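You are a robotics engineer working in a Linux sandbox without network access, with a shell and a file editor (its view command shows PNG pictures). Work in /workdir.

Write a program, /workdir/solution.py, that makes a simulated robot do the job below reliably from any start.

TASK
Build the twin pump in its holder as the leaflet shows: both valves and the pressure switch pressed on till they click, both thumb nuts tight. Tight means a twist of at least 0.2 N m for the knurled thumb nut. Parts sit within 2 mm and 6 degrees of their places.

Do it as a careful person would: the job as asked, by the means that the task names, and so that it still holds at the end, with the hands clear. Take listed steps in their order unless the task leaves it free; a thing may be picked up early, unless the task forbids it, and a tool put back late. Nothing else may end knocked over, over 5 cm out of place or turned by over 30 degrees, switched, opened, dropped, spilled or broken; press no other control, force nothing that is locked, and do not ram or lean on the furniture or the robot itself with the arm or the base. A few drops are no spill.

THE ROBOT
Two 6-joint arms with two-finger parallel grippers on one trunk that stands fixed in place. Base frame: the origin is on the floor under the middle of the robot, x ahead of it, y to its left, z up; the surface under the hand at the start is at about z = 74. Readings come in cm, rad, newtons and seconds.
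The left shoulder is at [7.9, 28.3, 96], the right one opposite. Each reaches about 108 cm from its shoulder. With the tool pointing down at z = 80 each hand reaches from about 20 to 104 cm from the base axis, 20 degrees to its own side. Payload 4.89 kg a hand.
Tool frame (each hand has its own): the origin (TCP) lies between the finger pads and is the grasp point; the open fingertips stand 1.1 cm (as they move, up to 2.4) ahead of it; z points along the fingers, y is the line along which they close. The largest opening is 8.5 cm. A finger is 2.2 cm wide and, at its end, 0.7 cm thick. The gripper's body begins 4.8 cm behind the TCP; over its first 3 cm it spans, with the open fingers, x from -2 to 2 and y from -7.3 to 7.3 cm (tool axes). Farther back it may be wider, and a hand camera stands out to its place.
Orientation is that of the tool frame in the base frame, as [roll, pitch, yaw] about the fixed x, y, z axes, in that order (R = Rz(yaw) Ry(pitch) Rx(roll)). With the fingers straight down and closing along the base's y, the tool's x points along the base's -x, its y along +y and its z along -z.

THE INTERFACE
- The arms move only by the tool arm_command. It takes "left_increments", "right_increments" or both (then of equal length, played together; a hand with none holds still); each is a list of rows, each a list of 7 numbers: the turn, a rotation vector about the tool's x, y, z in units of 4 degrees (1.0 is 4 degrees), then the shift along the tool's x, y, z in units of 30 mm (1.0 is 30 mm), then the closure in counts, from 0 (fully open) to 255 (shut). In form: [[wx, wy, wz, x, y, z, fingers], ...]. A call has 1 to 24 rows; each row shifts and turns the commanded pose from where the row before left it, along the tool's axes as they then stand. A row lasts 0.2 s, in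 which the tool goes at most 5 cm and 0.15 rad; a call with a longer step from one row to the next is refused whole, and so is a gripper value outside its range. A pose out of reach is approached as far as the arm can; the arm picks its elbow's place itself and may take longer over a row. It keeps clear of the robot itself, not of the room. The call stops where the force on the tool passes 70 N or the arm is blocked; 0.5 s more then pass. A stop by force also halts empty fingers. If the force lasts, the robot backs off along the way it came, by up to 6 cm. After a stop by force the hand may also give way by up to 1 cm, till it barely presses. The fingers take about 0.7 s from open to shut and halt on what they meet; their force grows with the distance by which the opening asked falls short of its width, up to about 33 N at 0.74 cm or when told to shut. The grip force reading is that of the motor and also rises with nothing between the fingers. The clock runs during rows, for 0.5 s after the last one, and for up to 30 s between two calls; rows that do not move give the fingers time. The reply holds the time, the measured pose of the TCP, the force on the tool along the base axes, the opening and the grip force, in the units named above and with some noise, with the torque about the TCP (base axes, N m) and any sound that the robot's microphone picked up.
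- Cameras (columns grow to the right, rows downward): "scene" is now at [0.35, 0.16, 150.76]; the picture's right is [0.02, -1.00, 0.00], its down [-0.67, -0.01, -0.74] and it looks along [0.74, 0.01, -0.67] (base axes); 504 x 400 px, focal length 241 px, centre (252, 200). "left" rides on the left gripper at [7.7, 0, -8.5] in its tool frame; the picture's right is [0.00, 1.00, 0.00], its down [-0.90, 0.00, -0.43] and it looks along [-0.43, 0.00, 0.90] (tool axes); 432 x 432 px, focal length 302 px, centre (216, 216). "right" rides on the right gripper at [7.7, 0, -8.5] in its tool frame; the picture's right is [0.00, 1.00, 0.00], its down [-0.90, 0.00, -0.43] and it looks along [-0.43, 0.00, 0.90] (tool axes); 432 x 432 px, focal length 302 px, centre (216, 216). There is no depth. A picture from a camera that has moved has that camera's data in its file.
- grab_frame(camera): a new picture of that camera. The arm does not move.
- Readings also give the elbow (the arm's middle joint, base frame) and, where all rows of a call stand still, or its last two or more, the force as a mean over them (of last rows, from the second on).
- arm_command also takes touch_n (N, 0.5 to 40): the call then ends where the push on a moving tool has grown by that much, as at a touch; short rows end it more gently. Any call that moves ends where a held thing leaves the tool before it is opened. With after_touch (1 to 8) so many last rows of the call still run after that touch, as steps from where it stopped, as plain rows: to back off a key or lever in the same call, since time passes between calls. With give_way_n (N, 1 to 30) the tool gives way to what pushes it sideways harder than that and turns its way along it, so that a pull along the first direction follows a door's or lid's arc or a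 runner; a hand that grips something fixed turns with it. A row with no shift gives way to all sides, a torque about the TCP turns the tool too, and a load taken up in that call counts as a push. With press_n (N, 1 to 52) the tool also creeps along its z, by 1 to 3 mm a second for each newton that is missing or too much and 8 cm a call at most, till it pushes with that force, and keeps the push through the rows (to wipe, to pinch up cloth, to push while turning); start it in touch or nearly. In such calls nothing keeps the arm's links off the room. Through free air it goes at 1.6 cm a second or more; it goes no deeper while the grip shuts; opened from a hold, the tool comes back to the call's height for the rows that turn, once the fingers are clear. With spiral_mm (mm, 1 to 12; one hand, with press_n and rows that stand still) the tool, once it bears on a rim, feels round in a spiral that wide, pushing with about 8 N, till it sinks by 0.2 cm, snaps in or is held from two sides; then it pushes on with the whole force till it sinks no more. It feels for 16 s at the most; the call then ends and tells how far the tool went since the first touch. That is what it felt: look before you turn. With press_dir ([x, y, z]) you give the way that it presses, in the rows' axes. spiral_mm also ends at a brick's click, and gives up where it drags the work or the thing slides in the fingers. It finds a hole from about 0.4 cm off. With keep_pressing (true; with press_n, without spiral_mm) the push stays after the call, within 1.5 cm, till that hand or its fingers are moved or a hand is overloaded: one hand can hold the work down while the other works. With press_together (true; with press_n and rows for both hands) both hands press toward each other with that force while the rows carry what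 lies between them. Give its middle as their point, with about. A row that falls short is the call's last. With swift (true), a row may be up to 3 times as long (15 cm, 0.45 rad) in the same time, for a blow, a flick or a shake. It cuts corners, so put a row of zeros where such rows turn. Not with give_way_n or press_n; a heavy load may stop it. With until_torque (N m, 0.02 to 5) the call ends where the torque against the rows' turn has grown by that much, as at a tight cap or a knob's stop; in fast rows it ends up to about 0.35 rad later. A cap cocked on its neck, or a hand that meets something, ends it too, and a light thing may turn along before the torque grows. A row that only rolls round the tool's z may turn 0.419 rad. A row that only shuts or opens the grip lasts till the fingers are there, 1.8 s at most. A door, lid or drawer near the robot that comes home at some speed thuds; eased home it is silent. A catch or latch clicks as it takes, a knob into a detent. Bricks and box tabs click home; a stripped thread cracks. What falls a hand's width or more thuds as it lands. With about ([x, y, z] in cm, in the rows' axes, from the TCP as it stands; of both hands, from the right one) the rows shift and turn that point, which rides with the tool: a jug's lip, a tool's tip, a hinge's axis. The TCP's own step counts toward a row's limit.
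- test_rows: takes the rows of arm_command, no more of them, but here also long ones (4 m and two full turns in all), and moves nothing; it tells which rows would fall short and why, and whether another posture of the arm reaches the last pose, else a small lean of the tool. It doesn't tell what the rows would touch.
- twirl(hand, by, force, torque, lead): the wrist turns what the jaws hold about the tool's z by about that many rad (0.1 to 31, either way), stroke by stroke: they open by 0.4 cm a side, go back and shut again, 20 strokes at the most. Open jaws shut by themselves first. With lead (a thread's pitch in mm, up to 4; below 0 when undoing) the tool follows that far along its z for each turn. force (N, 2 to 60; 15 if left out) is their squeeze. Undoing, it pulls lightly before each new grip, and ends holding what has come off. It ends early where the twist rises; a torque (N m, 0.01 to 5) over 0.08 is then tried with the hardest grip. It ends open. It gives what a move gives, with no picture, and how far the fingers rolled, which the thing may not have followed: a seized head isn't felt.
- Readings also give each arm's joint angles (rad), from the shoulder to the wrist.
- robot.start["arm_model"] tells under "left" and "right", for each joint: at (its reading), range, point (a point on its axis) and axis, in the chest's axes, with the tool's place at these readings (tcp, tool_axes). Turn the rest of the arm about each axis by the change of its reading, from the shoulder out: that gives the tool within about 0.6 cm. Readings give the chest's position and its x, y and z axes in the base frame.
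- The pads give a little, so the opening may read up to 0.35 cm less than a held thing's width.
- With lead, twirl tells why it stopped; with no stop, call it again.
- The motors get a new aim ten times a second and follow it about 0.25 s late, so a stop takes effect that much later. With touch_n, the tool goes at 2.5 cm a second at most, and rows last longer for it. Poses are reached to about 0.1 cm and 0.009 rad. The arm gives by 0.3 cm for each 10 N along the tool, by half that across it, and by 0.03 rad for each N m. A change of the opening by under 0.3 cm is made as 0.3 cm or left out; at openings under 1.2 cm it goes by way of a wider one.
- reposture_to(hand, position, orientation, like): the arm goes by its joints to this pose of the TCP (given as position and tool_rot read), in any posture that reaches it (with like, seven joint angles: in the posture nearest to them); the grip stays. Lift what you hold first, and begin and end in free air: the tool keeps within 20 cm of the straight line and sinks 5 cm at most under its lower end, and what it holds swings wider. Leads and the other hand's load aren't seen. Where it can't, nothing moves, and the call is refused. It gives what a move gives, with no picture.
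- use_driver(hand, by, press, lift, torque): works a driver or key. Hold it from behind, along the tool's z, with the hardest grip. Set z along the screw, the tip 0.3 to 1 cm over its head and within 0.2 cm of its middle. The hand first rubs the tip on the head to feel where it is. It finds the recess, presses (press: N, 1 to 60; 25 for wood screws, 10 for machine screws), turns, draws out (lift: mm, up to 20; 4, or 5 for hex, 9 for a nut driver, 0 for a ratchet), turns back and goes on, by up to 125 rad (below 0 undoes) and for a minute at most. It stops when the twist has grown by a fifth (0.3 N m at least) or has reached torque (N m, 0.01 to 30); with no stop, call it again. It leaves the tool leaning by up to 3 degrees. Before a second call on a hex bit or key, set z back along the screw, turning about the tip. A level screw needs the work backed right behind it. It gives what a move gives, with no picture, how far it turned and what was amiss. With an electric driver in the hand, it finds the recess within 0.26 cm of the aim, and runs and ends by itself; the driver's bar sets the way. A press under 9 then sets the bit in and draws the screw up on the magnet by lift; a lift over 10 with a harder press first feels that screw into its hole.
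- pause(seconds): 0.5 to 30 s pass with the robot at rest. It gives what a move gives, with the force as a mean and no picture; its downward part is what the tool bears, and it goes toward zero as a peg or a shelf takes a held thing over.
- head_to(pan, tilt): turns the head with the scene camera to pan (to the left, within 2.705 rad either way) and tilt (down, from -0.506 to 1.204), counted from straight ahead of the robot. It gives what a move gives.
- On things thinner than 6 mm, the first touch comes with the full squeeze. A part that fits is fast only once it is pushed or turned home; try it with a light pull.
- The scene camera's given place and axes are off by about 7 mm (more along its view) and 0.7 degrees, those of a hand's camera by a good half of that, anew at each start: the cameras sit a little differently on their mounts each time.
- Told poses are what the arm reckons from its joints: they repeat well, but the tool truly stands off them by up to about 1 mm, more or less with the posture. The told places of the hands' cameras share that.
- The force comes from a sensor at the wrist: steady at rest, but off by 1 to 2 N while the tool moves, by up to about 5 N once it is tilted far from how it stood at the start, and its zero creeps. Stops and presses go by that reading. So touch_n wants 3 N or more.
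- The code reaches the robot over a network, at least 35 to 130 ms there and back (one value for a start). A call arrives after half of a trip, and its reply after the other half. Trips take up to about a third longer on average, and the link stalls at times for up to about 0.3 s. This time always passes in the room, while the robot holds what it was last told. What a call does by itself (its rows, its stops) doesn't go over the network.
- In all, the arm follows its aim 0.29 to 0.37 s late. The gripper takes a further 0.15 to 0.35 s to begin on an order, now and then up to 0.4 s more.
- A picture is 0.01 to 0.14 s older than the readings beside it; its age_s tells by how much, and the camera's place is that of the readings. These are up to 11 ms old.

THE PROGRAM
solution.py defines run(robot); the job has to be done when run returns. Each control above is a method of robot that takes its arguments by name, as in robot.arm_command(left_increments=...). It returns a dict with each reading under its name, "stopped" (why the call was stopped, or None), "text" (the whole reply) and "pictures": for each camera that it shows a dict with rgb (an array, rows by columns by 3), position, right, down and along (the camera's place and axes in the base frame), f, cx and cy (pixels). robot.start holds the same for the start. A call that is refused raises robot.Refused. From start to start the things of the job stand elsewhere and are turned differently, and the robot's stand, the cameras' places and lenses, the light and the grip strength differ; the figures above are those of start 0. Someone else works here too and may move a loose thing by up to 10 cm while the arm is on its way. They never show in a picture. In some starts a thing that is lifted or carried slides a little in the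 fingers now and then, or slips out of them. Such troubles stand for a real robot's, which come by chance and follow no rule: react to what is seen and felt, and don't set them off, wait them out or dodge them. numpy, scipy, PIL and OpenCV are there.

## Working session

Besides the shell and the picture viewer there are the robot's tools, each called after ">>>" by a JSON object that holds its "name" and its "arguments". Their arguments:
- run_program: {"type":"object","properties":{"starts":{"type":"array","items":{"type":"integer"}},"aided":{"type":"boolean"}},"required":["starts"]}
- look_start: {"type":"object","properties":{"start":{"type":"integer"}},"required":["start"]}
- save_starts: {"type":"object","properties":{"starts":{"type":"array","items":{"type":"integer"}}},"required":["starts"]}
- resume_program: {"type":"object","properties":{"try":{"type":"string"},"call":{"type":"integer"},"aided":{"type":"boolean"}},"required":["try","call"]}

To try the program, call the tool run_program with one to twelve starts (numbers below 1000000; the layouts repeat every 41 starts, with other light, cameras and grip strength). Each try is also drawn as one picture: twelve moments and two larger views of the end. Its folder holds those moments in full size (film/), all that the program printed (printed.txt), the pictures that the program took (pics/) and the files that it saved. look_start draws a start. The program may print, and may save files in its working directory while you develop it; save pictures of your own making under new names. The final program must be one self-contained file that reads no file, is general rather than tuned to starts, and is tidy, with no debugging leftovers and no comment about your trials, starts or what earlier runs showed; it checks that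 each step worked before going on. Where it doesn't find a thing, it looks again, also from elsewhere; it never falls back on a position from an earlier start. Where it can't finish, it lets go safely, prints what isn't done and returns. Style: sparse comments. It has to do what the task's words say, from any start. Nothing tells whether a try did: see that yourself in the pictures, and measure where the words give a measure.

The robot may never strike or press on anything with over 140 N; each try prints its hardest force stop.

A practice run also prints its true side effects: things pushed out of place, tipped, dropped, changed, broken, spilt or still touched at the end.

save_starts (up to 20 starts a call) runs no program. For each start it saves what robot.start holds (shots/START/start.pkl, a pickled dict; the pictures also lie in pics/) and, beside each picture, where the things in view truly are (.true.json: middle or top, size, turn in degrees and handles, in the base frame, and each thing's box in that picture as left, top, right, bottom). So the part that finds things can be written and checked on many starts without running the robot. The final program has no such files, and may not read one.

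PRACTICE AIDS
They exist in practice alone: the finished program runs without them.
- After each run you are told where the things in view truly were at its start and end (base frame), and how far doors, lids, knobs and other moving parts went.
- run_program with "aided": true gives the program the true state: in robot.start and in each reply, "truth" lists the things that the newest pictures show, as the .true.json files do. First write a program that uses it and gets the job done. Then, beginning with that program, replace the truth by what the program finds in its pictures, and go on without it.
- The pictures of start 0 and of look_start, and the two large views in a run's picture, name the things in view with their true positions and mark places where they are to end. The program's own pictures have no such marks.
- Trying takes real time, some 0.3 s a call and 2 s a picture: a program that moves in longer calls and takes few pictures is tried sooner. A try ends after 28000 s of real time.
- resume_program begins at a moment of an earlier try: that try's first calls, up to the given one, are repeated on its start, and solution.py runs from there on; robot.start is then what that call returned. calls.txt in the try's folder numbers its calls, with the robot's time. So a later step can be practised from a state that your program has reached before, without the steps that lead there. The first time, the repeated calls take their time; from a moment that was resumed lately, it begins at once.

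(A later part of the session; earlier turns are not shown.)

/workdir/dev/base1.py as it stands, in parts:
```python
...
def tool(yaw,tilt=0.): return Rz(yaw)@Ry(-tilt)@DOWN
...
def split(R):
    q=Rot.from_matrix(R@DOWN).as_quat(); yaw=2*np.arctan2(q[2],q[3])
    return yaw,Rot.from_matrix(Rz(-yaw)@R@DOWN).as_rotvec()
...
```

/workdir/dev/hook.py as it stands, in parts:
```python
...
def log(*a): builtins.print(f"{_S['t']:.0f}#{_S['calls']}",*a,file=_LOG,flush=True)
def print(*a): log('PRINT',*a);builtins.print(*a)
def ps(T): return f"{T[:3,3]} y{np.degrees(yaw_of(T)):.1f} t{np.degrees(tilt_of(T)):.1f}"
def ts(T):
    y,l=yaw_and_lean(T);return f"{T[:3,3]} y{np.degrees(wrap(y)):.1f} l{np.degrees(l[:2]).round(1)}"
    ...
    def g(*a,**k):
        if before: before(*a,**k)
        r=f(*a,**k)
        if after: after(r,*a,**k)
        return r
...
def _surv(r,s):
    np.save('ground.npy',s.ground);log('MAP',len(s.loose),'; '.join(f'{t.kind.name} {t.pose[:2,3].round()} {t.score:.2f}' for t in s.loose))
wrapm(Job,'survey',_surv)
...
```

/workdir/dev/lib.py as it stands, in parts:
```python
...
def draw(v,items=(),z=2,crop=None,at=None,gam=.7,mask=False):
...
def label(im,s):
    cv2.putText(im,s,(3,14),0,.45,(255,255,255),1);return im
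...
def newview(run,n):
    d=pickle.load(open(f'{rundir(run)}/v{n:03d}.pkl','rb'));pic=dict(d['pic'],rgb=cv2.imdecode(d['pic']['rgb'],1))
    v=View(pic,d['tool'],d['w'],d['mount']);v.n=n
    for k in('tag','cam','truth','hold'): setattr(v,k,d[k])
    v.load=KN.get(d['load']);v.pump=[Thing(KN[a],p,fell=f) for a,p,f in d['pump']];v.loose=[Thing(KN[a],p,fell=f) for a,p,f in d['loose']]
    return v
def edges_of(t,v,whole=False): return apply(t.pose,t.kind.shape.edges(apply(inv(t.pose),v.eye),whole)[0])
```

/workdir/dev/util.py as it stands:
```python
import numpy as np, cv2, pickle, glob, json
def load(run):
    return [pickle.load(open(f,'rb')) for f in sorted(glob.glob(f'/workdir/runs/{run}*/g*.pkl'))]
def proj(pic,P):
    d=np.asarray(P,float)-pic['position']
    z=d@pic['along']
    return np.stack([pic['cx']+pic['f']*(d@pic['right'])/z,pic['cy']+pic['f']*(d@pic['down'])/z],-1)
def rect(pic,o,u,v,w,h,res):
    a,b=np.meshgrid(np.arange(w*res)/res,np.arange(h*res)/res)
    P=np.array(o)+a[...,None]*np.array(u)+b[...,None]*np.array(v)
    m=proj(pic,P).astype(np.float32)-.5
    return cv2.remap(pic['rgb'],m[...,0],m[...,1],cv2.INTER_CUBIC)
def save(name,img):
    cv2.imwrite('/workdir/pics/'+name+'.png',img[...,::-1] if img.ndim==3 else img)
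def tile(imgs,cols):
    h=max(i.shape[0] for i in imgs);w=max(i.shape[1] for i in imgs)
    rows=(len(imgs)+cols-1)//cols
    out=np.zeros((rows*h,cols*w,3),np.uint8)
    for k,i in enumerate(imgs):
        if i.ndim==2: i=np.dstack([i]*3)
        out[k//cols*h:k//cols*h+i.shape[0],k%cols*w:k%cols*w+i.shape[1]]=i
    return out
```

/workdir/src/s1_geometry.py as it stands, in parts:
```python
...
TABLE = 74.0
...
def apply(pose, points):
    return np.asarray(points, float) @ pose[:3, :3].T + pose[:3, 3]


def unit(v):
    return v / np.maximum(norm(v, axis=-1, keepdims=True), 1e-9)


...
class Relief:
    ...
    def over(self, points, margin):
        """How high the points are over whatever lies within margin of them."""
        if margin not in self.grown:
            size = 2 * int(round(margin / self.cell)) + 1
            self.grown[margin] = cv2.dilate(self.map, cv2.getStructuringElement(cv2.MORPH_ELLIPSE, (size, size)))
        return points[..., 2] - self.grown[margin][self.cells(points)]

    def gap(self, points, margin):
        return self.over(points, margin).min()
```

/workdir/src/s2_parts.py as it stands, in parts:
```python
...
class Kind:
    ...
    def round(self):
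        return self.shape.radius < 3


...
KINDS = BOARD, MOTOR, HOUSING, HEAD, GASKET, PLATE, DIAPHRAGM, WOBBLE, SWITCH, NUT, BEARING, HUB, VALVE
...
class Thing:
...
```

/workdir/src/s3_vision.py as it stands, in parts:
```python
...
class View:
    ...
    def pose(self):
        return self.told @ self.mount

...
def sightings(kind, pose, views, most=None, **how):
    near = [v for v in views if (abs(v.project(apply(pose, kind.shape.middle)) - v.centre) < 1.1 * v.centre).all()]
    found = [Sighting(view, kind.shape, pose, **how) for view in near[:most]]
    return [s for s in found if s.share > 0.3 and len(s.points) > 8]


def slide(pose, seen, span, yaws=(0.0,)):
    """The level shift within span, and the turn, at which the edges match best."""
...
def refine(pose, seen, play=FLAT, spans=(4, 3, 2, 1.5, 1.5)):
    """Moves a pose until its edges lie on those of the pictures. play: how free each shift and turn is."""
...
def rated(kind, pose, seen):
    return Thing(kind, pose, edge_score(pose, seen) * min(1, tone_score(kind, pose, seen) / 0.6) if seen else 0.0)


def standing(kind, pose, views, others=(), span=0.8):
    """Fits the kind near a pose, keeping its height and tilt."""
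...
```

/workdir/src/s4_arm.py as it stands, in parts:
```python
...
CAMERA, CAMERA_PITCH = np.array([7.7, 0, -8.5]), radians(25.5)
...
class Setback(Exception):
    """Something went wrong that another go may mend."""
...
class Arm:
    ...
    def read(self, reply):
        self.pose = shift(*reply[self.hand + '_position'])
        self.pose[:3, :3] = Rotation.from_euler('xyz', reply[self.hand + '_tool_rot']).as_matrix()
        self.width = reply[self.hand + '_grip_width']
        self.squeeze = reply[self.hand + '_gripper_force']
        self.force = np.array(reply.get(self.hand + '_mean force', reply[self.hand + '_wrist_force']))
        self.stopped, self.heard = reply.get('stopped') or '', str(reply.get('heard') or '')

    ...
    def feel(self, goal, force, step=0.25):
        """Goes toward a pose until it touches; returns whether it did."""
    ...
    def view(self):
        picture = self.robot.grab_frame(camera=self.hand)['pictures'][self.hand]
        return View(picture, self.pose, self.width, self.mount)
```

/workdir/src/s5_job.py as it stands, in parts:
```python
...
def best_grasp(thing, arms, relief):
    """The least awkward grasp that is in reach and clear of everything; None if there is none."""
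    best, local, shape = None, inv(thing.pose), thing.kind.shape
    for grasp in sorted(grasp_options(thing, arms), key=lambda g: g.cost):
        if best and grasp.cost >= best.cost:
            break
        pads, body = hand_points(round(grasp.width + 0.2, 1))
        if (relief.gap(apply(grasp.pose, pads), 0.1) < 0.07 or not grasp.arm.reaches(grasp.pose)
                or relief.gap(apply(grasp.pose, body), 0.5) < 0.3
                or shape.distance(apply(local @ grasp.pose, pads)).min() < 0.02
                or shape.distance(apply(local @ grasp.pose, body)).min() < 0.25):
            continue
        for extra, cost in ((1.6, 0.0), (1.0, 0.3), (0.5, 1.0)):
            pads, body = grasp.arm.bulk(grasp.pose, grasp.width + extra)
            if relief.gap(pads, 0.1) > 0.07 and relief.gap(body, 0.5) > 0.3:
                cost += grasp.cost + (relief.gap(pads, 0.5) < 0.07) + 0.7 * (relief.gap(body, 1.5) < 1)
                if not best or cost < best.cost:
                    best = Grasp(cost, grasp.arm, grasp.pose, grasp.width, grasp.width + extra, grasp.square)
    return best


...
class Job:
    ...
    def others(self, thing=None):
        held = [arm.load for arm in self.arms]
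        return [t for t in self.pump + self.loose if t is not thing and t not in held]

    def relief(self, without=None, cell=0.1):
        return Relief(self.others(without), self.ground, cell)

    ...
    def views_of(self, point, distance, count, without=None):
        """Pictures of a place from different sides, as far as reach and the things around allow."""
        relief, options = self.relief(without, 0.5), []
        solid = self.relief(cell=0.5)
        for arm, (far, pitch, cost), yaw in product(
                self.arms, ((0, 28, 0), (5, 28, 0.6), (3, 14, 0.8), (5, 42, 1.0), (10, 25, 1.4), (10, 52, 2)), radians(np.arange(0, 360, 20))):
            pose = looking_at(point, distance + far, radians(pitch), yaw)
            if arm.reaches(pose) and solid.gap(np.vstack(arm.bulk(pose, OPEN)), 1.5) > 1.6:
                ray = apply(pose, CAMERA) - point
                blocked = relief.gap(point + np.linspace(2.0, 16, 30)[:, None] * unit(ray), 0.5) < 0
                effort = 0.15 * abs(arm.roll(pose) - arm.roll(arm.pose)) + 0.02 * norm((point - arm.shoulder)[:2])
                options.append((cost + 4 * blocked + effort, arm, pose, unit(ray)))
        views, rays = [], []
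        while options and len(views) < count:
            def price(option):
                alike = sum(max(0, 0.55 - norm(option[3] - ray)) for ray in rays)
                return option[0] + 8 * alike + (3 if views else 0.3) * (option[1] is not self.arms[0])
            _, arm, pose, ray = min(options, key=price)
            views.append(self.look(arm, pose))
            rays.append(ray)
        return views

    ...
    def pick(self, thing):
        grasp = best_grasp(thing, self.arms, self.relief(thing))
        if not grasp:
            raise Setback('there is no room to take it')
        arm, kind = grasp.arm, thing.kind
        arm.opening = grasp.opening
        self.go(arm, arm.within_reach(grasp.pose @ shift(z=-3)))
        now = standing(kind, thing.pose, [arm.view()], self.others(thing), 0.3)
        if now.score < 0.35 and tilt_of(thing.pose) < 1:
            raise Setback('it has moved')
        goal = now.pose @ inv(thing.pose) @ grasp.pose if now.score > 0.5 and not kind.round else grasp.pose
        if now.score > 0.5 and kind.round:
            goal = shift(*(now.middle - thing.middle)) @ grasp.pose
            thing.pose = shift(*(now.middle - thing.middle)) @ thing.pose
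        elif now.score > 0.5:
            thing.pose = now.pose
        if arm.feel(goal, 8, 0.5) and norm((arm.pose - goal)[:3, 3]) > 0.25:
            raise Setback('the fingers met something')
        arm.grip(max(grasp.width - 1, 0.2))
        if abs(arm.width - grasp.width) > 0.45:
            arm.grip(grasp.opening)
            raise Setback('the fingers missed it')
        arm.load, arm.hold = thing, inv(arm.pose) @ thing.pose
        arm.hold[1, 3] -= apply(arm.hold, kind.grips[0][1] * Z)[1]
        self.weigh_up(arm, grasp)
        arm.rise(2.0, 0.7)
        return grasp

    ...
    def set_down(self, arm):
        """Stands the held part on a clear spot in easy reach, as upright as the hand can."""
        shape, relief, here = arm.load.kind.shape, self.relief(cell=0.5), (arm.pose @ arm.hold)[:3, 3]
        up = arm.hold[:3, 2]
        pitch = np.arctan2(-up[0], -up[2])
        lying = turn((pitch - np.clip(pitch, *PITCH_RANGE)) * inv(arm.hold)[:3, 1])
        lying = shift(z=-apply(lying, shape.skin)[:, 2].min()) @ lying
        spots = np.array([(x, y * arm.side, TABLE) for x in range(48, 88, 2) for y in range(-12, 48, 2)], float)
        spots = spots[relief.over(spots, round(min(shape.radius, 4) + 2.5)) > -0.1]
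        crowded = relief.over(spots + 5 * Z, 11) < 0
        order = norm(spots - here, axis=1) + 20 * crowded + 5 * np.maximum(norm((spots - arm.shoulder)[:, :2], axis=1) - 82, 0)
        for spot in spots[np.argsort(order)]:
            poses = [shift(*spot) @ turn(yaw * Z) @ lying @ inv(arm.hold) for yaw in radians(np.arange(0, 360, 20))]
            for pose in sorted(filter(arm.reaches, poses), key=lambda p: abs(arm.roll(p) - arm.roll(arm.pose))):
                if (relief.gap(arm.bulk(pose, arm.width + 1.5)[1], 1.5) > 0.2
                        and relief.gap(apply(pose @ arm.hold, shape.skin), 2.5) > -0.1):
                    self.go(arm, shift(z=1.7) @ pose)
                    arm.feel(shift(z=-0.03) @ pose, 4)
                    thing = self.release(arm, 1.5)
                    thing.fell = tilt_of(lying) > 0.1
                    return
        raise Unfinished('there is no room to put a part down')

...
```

```bash
cd /workdir; cut -c1-330 runs/019_start1/log.txt; echo; cut -c1-330 runs/019_start2/log.txt | head -40
```

```text
102#62 calibrated [69.44 -5.04 74.  ] y90.1 t0.0 0.92 [ 0.02 -0.3  -0.11] [ 0.21  0.   -0.07]
135#76 calibrated [69.57 -4.98 74.  ] y90.1 t0.0 0.9 [-0.01 -0.02  0.12] [0.34 0.13 0.15]
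135#76 MAP 20 drive housing [ 60. -30.] 0.77; pump head [ 76. -30.] 0.75; gasket [ 92. -32.] 0.73; seal board [ 90. -32.] 0.70; motor unit [84. 28.] 0.47; bearing [50. 16.] 0.94; bearing [62. 31.] 0.91; pressure switch [74. 10.] 0.78; thumb nut [ 58. -13.] 0.78; umbrella valve [ 90. -10.] 0.76; diaphragm [68. 31.] 0.75; wobble p
135#76  grasp thumb nut left c7.2 [75.63 -8.42 76.79] y-180.0 l[ -0. -12.] open4.2 CROOKED
152#80  seen [36, 37] thumb nut  [75.27 -8.44 74.  ] y-0.0 t0.0 s0.85 TRUE [75.2, -8.4] 74.0 y23 t0
152#80  grasp thumb nut left c2.4 [75.27 -8.44 76.83] y-0.0 l[ 0. -0.] open4.2 square
165#86  held 39 [-0.01  0.    2.71] up[ 0.  -0.1] y0.1 w 2.4 bias [0. 0. 0.]
168#88    ! left stopped in row 5 (left hand): the held thing left the tool; the commanded pose is now the measured one   [68.43 -7.2  82.4 ] y0.1 l[-0.2 -0.1] 1.52 [ 0.4 -0.4  0.1]
168#88 PRINT thumb nut: it slipped out of the fingers
168#88 == motor unit 0
177#92  seen [40, 41] motor unit  [84.12 28.14 74.  ] y72.4 t0.0 s0.67 TRUE [84.1, 28.1] 74.0 y72 t0
177#92  grasp motor unit left c1.5 [84.12 28.14 81.34] y-107.6 l[-0.  0.] open6.8 square
190#98  held 43 [ 0.02 -0.02  7.41] up[0.2 0.2] y-0.2 w 5.2 bias [0. 0. 0.]
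196#101  hover 44 [ 0.02 -0.02  7.41] up[0.2 0.2] y-0.2 w 5.2 world [76.07 -9.52 79.98] y90.0 t0.2 TRUE [76.0, -9.6] 80.0 y90 t0
196#101  seat [69.58 -5.01 74.78] y90.1 t0.0 moved [ 0.02 -0.03] 
204#104  lower ok [ 0.03  0.03 -0.01] [-0.2 -0.   0. ] F [-0.5 -0.6 -2.3]
214#110  seen [45, 46] motor unit  [69.66 -5.02 74.79] y89.9 t0.3 s0.71 TRUE [69.6, -5.0] 74.8 y90 t0
214#110  SEATED [-0.01 -0.08  0.01] y-0.2 t0.3
214#110 == drive hub 2.8
232#116  seen [47, 48] drive hub  [ 71.47 -19.4   74.  ] y-0.0 t0.0 s0.77 TRUE [71.5, -19.4] 74.0 y-68 t0
232#116  grasp drive hub right c1.2 [ 71.47 -19.4   76.62] y60.0 l[0. 0.] open3.6 square
241#121  held 50 [-0.13  0.    2.62] up[ 0.3 -0.1] y-29.8 w 1.95 bias [0. 0. 0.]
247#124  hover 51 [-0.13  0.    2.62] up[ 0.3 -0.1] y-29.8 w 1.95 world [76.04  2.25 84.32] y29.7 t0.3 TRUE [76.0, 2.2] 84.3 y-38 t0
247#124  seat [69.58 -2.26 81.2 ] y90.0 t0.0 moved [-0.05 -0.06] TRUE [69.6, -5.0] 74.8 y90 t0
256#129  lower ok [0.04 0.   0.03] [-0.  -0.1  0.2] F [0.4 0.9 0.7]
267#135  seen [52, 53] drive hub  [69.54 -2.3  81.29] y29.7 t0.4 s0.79 TRUE [69.6, -2.3] 81.2 y-38 t0
267#135  SEATED [-0.04  0.04  0.09] y-60.4 t0.4
267#135 == drive hub -2.8
274#139  seen [54, 55] drive hub  [92.61 -0.77 74.  ] y-0.0 t0.0 s0.78 TRUE [92.7, -0.7] 74.0 y-153 t0
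274#139  grasp drive hub right c6.7 [92.38 -1.16 76.69] y60.0 l[ -0. -12.] open3.6 CROOKED
282#144  held 57 [0.12 0.   2.77] up[-12.3  -0. ] y-29.6 w 1.95 bias [0. 0. 0.]
292#149  set down [ 83.43 -16.91  79.57] y59.8 l[ -0.  -12.4]
299#153 Traceback (most recent call last):
  File "solution.py", line 1401, in run
    try: (globals().get('experiment') or _run)(robot)
         ~~~~~~~~~~~~~~~~~~~~~~~~~~~~~~~~~~~~~^^^^^^^
  File "solution.py", line 1339, in run
    job.build()
    ~~~~~~~~~^^
  File "solution.py", line 1328, in build
    thing = self.fit(step)
  File "solution.py", line 1366, in g
    r=f(*a,**k)
  File "solution.py", line 1259, in fit
    thing = self.locate(step.kind, thing if thing in self.loose else None)
  File "solution.py", line 1091, in locate
    if self.inspect(thing):
       ~~~~~~~~~~~~^^^^^^^
  File "solution.py", line 1049, in inspect
    found = recognise(thing, views, self.others(thing), self.relief(thing)) if views else None
            ~~~~~~~~~^^^^^^^^^^^^^^^^^^^^^^^^^^^^^^^^^^^^^^^^^^^^^^^^^^^^^^
  File "solution.py", line 1367, in g
    if after: after(r,*a,**k)
              ~~~~~^^^^^^^^^^
  File "solution.py", line 1388, in <lambda>
    wrapm(None,'recognise',lambda r,g,V,*a:log(' seen',[v.n for v in V],g.kind.name,'fell'*g.fell,r and f'{ps(r.pose)} s{r.score:.2f}',tru(g.kind,(r or g).middle)))
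                                                                                    ~~~~~~^~~~~~~
TypeError: can't multiply sequence by non-int of type 'numpy.bool'

299#153 END cpu 18

100#62 calibrated [69.52 -5.11 74.  ] y90.0 t0.0 0.88 [-0.18  0.22  0.55] [0.6  0.08 0.08]
132#76 calibrated [69.41 -4.96 74.  ] y90.2 t0.0 0.88 [-0.12 -0.49  0.32] [-0.18 -0.02 -0.15]
132#76 MAP 19 seal board [ 86. -32.] 0.78; gasket [ 88. -32.] 0.75; pump head [ 55. -29.] 0.70; drive housing [ 71. -25.] 0.70; motor unit [88. 32.] 0.44; thumb nut [55. 17.] 0.91; wobble plate [73. 36.] 0.88; umbrella valve [ 92. -15.] 0.81; bearing [64. 27.] 0.79; valve plate [80. 26.] 0.77; bearing [61. 22.] 0.76; thumb nut [
132#76  grasp thumb nut left c6.6 [62.57 -3.6  76.79] y-15.0 l[ -0. -12.] open4.2 CROOKED
150#80  seen [36, 37] thumb nut  [62.86 -3.61 74.  ] y0.0 t0.0 s0.81 TRUE [63.0, -3.6] 74.0 y106 t0
150#80  grasp thumb nut left c2.1 [62.86 -3.61 76.83] y-15.0 l[ 0. -0.] open4.2 square
163#86  held 39 [-0.04  0.    2.81] up[ 0.  -0.2] y-14.9 w 2.4 bias [0. 0. 0.]
173#91  set down [59.93 -9.89 79.74] y-14.9 l[-0.2 -0. ]
173#91  grasp pressure switch left c1.3 [62.13  1.5  77.16] y-15.0 l[-0.  0.] open4.4 square
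173#91 == motor unit 0
182#95  seen [40, 41] motor unit  [88.21 31.61 74.  ] y88.9 t0.0 s0.71 TRUE [88.3, 31.6] 74.0 y89 t0
182#95  grasp motor unit left c1.6 [88.21 31.61 81.34] y-91.1 l[-0.  0.] open6.8 square
195#101  held 43 [-0.09  0.    7.35] up[-0. -0.] y0.2 w 5.2 bias [0. 0. 0.]
201#104  hover 44 [-0.09  0.    7.35] up[-0. -0.] y0.2 w 5.2 world [75.9  -9.35 79.95] y89.9 t0.2 TRUE [75.9, -9.4] 79.9 y90 t0
201#104  seat [69.41 -5.   74.78] y90.3 t0.0 moved [-0.   -0.04] 
211#109  lower ok [0.05 0.03 0.01] [-0.  -0.2 -0.1] F [-0.4 -0.2 -4.4]
220#115  seen [45, 46] motor unit  [69.45 -5.03 74.75] y90.5 t0.1 s0.73 TRUE [69.5, -5.1] 74.8 y90 t0
220#115  SEATED [-0.04 -0.04 -0.03] y0.2 t0.1
220#115 == drive hub 2.8
228#119  seen [47, 48] drive hub  [58.68  6.56 74.  ] y0.0 t0.0 s0.81 TRUE [58.8, 6.6] 74.0 y-95 t0
228#119  grasp drive hub left c1.1 [58.68  6.56 76.62] y-75.0 l[0. 0.] open3.6 square
235#124  held 50 [-0.02 -0.    2.58] up[-0.2  0.2] y15.1 w 1.84 bias [0. 0. 0.]
240#127  hover 51 [-0.02 -0.    2.58] up[-0.2  0.2] y15.1 w 1.84 world [63.05 -6.73 84.35] y-14.5 t0.1 TRUE [63.1, -6.8] 84.3 y-112 t1
240#127  seat [69.38 -2.15 81.2 ] y90.3 t0.0 moved [-0.05  0.08] TRUE [69.5, -5.1] 74.8 y90 t0
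247#131  lower ok [ 0.08 -0.01  0.06] [ 0.  -0.1  0.3] F [ 0.2 -0.7  0.9]
258#137  seen [52, 53] drive hub  [69.42 -2.17 81.37] y-14.9 t0.8 s0.77 TRUE [69.5, -2.2] 81.2 y-112 t0
258#137  SEATED [-0.02 -0.03  0.17] y-105.3 t0.8
258#137 == drive hub -2.8
333#187  found 54 77 
411#237  found 78 101 drive hub [75. -4.] 0.58
430#244  seen [102, 103, 104] drive hub fell [75.4 -4.3 74. ] y-0.0 t0.0 s0.80 TRUE [75.5, -4.3] 74.0 y-121 t0
430#244  grasp drive hub left c2.3 [75.4  -4.3  76.62] y-0.0 l[ 0. -0.] open3.6 square
436#246 PRINT drive hub: it has moved; trying again
444#250  seen [106, 107] drive hub  [75.41 -4.29 74.  ] y-0.0 t0.0 s0.80 TRUE [75.5, -4.3] 74.0 y-121 t0
444#250  grasp drive hub left c2.3 [75.41 -4.29 76.62] y-0.0 l[-0.  0.] open3.6 square
448#252 PRINT drive hub: it has moved; trying again
457#256  seen [109, 110] drive hub  [75.41 -4.3  74.  ] y-0.0 t0.0 s0.73 TRUE [75.5, -4.3] 74.0 y-121 t0
457#256  grasp drive hub left c2.3 [75.41 -4.3  76.62] y-0.0 l[0. 0.] open3.6 square
461#258 PRINT drive hub: it has moved; trying again
469#262  seen [112, 113] drive hub  [75.42 -4.28 74.  ] y-0.0 t0.0 s0.80 TRUE [75.5, -4.3] 74.0 y-121 t0
```

View /workdir/runs/019_start1/film.png

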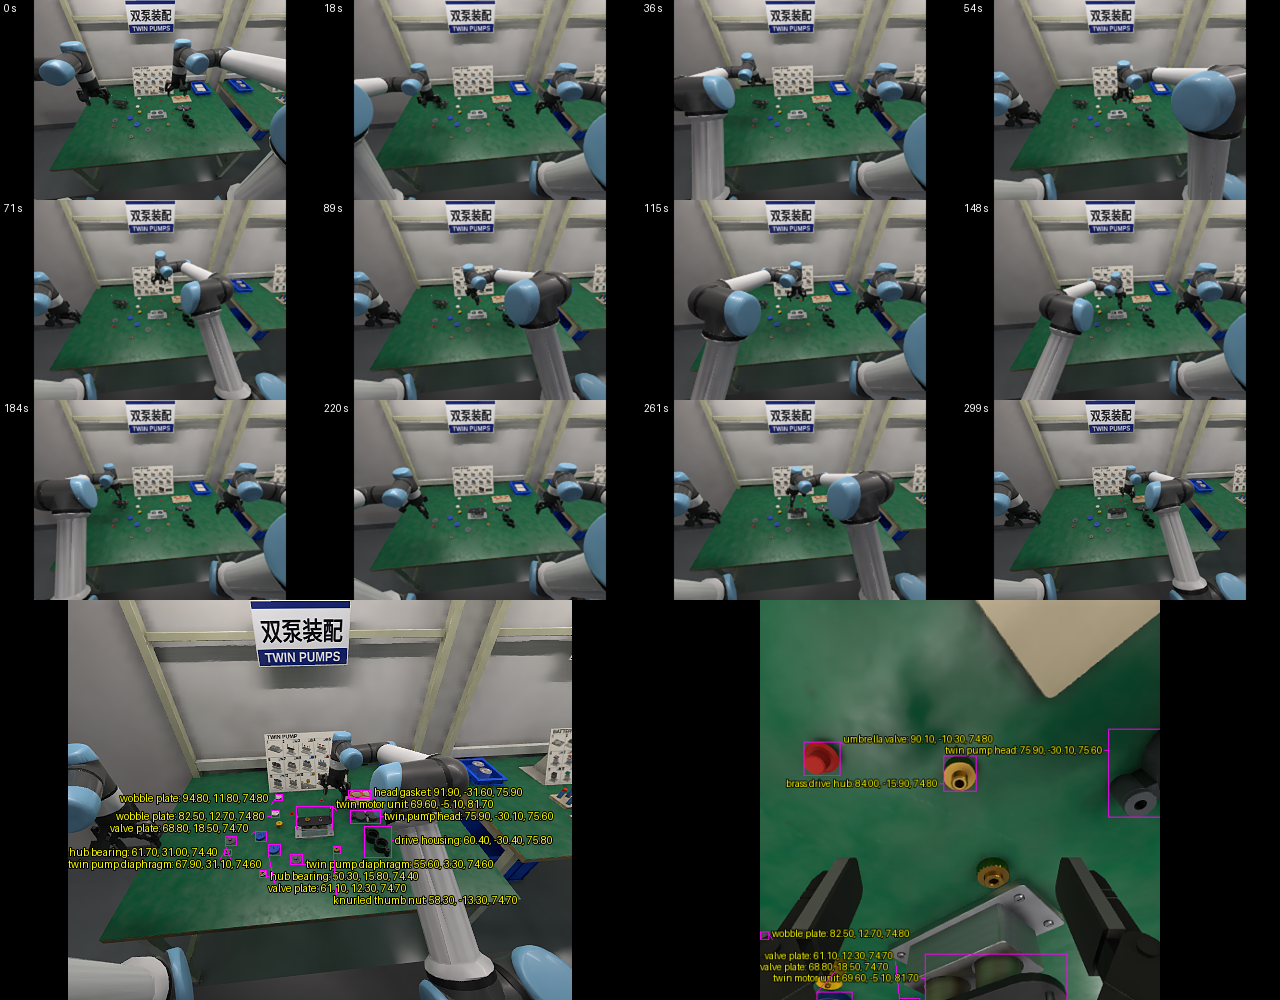

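```bash
cd /workdir/dev && cat > sv.py <<'E'
# usage: sv.py RUN n n n ... [z=2] : shows views with the believed things' edges
from lib import *
run=sys.argv[1];o=dict(a.split('=') for a in sys.argv[2:] if '=' in a);z=int(o.get('z',1));ims=[]
for n in [int(a) for a in sys.argv[2:] if '=' not in a]:
    v=newview(run,n);items=[]
    if 'e' in o:
        items=[edges_of(t,v) for t in v.pump+v.loose if (t.middle-v.eye)@v.pose[:3,2]>6]
        if v.load: items.append(edges_of(Thing(v.load,v.tool@v.hold),v))
    at=np.array(eval(o['at']),float) if 'at' in o else None
    ims.append(label(draw(v,items,z=z,crop=int(o['crop']) if 'crop' in o else None,at=at),f'{n} {v.tag} {v.cam}'))
save('t',tile(ims,int(o.get('c',4))))
E
python3 sv.py 019_start2 102 103 104 105
```

```text
(no output)
```

View /workdir/pics/t.png

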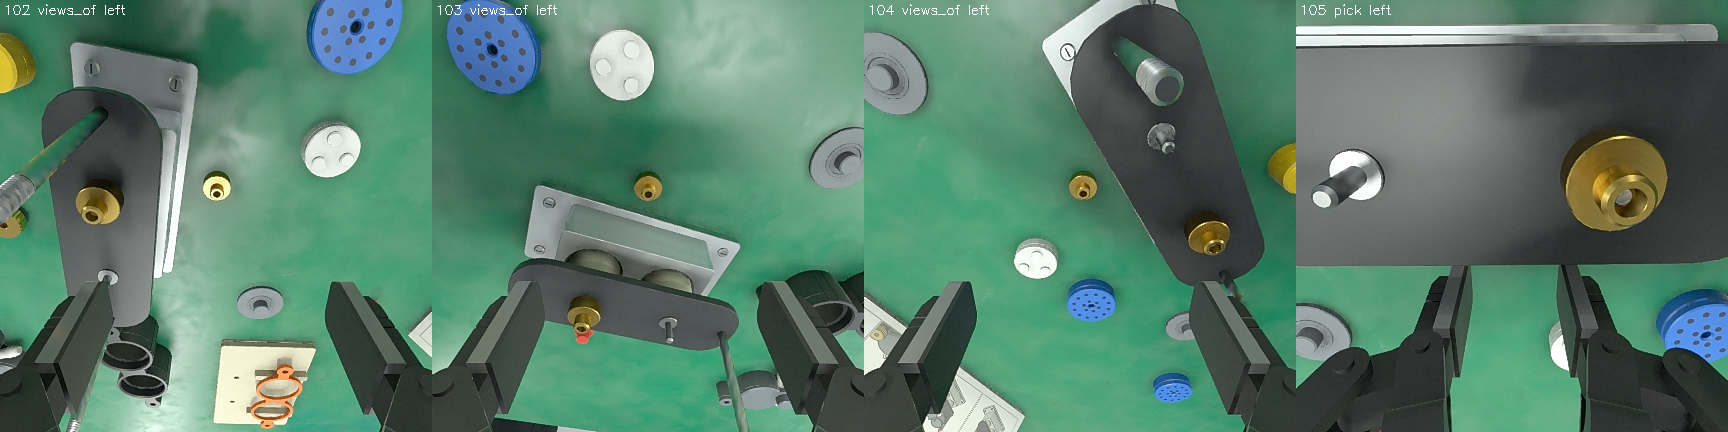

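```bash
cd /workdir && cat > dev/ed.py <<'E'
def sub(f,a,b,n=1):
    p=f if '/' in f else __import__('glob').glob(f'/workdir/src/{f}*.py')[0];s=open(p).read()
    assert s.count(a)==n,(s.count(a),a)
    open(p,'w').write(s.replace(a,b))
def between(f,a,b,new):
    p=f if '/' in f else __import__('glob').glob(f'/workdir/src/{f}*.py')[0];s=open(p).read()
    assert s.count(a)==1,(s.count(a),a)
    i=s.index(a);j=s.index(b,i+1) if b else len(s)
    open(p,'w').write(s[:i]+new+s[j:])
E
cd dev && python3 - <<'E'
from ed import *
sub('./hook.py',"'fell'*g.fell","'fell'*bool(g.fell)")
sub('./hook.py',"log('MAP',len(s.loose),'; '.join(f'{t.kind.name} {t.pose[:2,3].round()} {t.score:.2f}' for t in s.loose))","log('MAP',len(s.loose),'; '.join(f'{t.kind.name} {t.pose[:2,3].round()} {t.score:.2f}' for t in s.loose if t.score<.55),'MISSING',[k.name for k in KINDS if sum(t.kind is k for t in s.loose)<k.count])")
sub('./hook.py',"def print(*a): log('PRINT',*a);builtins.print(*a)","def print(*a):\n    log('PRINT',*a)\n    if 'trying again' not in a[0]: builtins.print(a[0][:90])")
between('s5',"        now = standing(kind, thing.pose, [arm.view()], self.others(thing), 0.3)","        if arm.feel(goal, 8, 0.5)",'''        seen, goal = sightings(kind, thing.pose, [arm.view()], whole=not grasp.square, others=self.others(thing)), grasp.pose
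        if seen:
            now = rated(kind, refine(slide(thing.pose, seen, 0.3), seen, spans=(2, 1.5)), seen)
            if now.score < 0.3:
                raise Setback('it has moved')
            if now.score > 0.5 and seen[0].share > 0.7:
                goal, thing.pose = now.pose @ inv(thing.pose) @ goal, now.pose
''')
sub('s1',"""    def gap(self, points, margin):
        return self.over(points, margin).min()
""","""    def gap(self, points, margin):
        return self.over(points, margin).min()

    def blocks(self, point, eye):
        return self.gap(point + np.linspace(2.0, 16, 30)[:, None] * unit(eye - point), 0.5) < 0
""")
sub('s5',"""                ray = apply(pose, CAMERA) - point
                blocked = relief.gap(point + np.linspace(2.0, 16, 30)[:, None] * unit(ray), 0.5) < 0
""","""                eye = apply(pose, CAMERA)
""")
sub('s5',"options.append((cost + 4 * blocked + effort, arm, pose, unit(ray)))","options.append((cost + 4 * relief.blocks(point, eye) + effort, arm, pose, unit(eye - point)))")
sub('s5',"""        for extra, cost in ((1.6, 0.0), (1.0, 0.3), (0.5, 1.0)):
""","""        blind = relief.blocks(thing.middle, apply(grasp.pose, CAMERA - 3 * Z))
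        for extra, cost in ((1.6, 0.0), (1.0, 0.3), (0.5, 1.0)):
""")
sub('s5',"cost += grasp.cost + (relief.gap(pads, 0.5) < 0.07) + 0.7 * (relief.gap(body, 1.5) < 1)","cost += grasp.cost + 1.5 * blind + (relief.gap(pads, 0.5) < 0.07) + 0.7 * (relief.gap(body, 1.5) < 1)")
sub('s5',"""        order = norm(spots - here, axis=1) + 20 * crowded + 5 * np.maximum(norm((spots - arm.shoulder)[:, :2], axis=1) - 82, 0)
""","""        climbs = relief.over(np.linspace([*here[:2], TABLE], spots, 40) + 4 * Z, 0.5).min(0) < 0
        order = norm(spots - here, axis=1) + 20 * crowded + 30 * climbs
        order += 5 * np.maximum(norm((spots - arm.shoulder)[:, :2], axis=1) - 82, 0)
""")
E
cd .. && dev/mk
```

```text
(no output)
```

>>> {"name": "run_program", "arguments": {"starts": [1,2,4], "aided": true}}

```text
start 1: the program ran to its end; ended at 1870 s after 807 calls; force stops 0; side effects: none; picture: runs/020_start1/film.png
truly, at the start (base frame, cm): twin motor unit middle [84.1, 28.1, 80.9], turned 72.0 degrees; brass drive hub middle [92.7, -0.7, 74.8], turned -153.0 degrees; hub bearing middle [50.3, 15.8, 74.4], turned 27.0 degrees; wobble plate middle [82.5, 12.7, 74.8], turned 167.0 degrees; twin pump diaphragm middle [67.9, 31.1, 74.6], turned -92.0 degrees; valve plate middle [68.8, 18.5, 74.7], turned 61.0 degrees; brass drive hub middle [71.5, -19.4, 74.8], turned -68.0 degrees; hub bearing middle [61.7, 31.0, 74.4], turned -170.0 degrees; wobble plate middle [94.8, 11.8, 74.8], turned -15.0 degrees; twin pump diaphragm middle [55.6, 3.3, 74.6], turned -81.0 degrees; valve plate middle [61.1, 12.3, 74.7], turned -122.0 degrees; drive housing middle [60.4, -30.4, 75.8], turned 23.0 degrees; head gasket middle [91.9, -31.6, 75.9], turned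 -88.0 degrees; twin pump head middle [75.9, -30.1, 75.6], turned -93.0 degrees; knurled thumb nut middle [58.3, -13.3, 74.7], turned -3.0 degrees; umbrella valve middle [90.1, -10.3, 74.8], turned 124.0 degrees
truly, at the end (base frame, cm): twin motor unit middle [69.5, -5.0, 81.7], turned 90.0 degrees; drive housing middle [69.5, -5.0, 82.9], turned 90.0 degrees; head gasket middle [69.5, -5.0, 84.9], turned -90.0 degrees; twin pump head middle [69.4, -5.0, 86.6], turned -90.0 degrees; knurled thumb nut middle [69.4, -11.8, 88.0], turned -6.0 degrees; knurled thumb nut middle [69.5, 1.8, 88.0], turned 59.0 degrees; pressure switch middle [69.4, -5.0, 88.6], turned 34.0 degrees
thumb nut: it slipped out of the fingers
The pump is built.

start 2: the program ran to its end; ended at 1580 s after 670 calls; force stops 0; side effects: none; picture: runs/020_start2/film.png
truly, at the start (base frame, cm): twin motor unit middle [88.3, 31.6, 80.9], turned 89.0 degrees; brass drive hub middle [75.5, -4.3, 74.8], turned -121.0 degrees; hub bearing middle [61.0, 22.0, 74.4], turned -164.0 degrees; wobble plate middle [82.5, -0.2, 74.8], turned -12.0 degrees; twin pump diaphragm middle [74.4, 15.6, 74.6], turned 85.0 degrees; valve plate middle [80.1, 25.8, 74.7], turned -28.0 degrees; brass drive hub middle [58.8, 6.6, 74.8], turned -95.0 degrees; hub bearing middle [63.6, 27.2, 74.4], turned -33.0 degrees; wobble plate middle [72.8, 36.3, 74.8], turned 119.0 degrees; twin pump diaphragm middle [82.0, -16.6, 74.6], turned -22.0 degrees; valve plate middle [80.9, 6.6, 74.7], turned 17.0 degrees; drive housing middle [70.7, -25.2, 75.8], turned -70.0 degrees; head gasket middle [87.6, -31.8, 75.9], turned -83.0 degrees; twin pump head middle [54.6, -29.2, 75.6], turned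 -61.0 degrees; umbrella valve middle [56.9, -3.8, 74.8], turned -40.0 degrees; knurled thumb nut middle [55.2, 16.9, 74.7], turned -155.0 degrees
truly, at the end (base frame, cm): twin motor unit middle [69.5, -5.0, 81.7], turned 90.0 degrees; drive housing middle [69.5, -5.0, 82.9], turned -90.0 degrees; head gasket middle [69.5, -5.0, 84.9], turned -90.0 degrees; twin pump head middle [69.5, -5.0, 86.6], turned -89.0 degrees; knurled thumb nut middle [69.5, -11.8, 88.0], turned 146.0 degrees; knurled thumb nut middle [69.5, 1.8, 88.0], turned 104.0 degrees; pressure switch middle [69.5, -5.0, 88.6], turned 109.0 degrees
The pump is built.

start 4: the program ran to its end; ended at 1592 s after 668 calls; force stops 0; side effects: none; picture: runs/020_start4/film.png
truly, at the start (base frame, cm): twin motor unit middle [92.1, 24.0, 80.9], turned -87.0 degrees; brass drive hub middle [92.0, 40.2, 74.8], turned 117.0 degrees; hub bearing middle [75.6, -2.1, 74.4], turned 141.0 degrees; wobble plate middle [74.1, 37.3, 74.8], turned 113.0 degrees; twin pump diaphragm middle [70.8, 21.7, 74.6], turned -20.0 degrees; valve plate middle [87.0, 5.1, 74.7], turned -140.0 degrees; brass drive hub middle [82.2, 24.1, 74.8], turned 180.0 degrees; hub bearing middle [48.2, 6.6, 74.4], turned 76.0 degrees; wobble plate middle [61.3, 33.5, 74.8], turned -170.0 degrees; twin pump diaphragm middle [83.1, 35.3, 74.6], turned 67.0 degrees; valve plate middle [56.6, -4.8, 74.7], turned -178.0 degrees; drive housing middle [62.5, -23.2, 75.8], turned -140.0 degrees; head gasket middle [91.4, -23.2, 75.9], turned -90.0 degrees; twin pump head middle [76.0, -18.5, 75.6], turned -88.0 degrees; umbrella valve middle [64.7, -11.3, 74.8], turned -78.0 degrees; knurled thumb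 nut middle [54.1, 5.3, 74.7], turned -75.0 degrees
truly, at the end (base frame, cm): twin motor unit middle [69.5, 5.0, 81.7], turned -89.0 degrees; drive housing middle [69.5, 5.0, 82.9], turned -89.0 degrees; twin pump head middle [69.5, 5.0, 86.6], turned -89.0 degrees; pressure switch middle [61.5, 6.2, 75.3], turned 59.0 degrees
Stopped: the pressure switch would not go to its place. Not done: pressure switch
```

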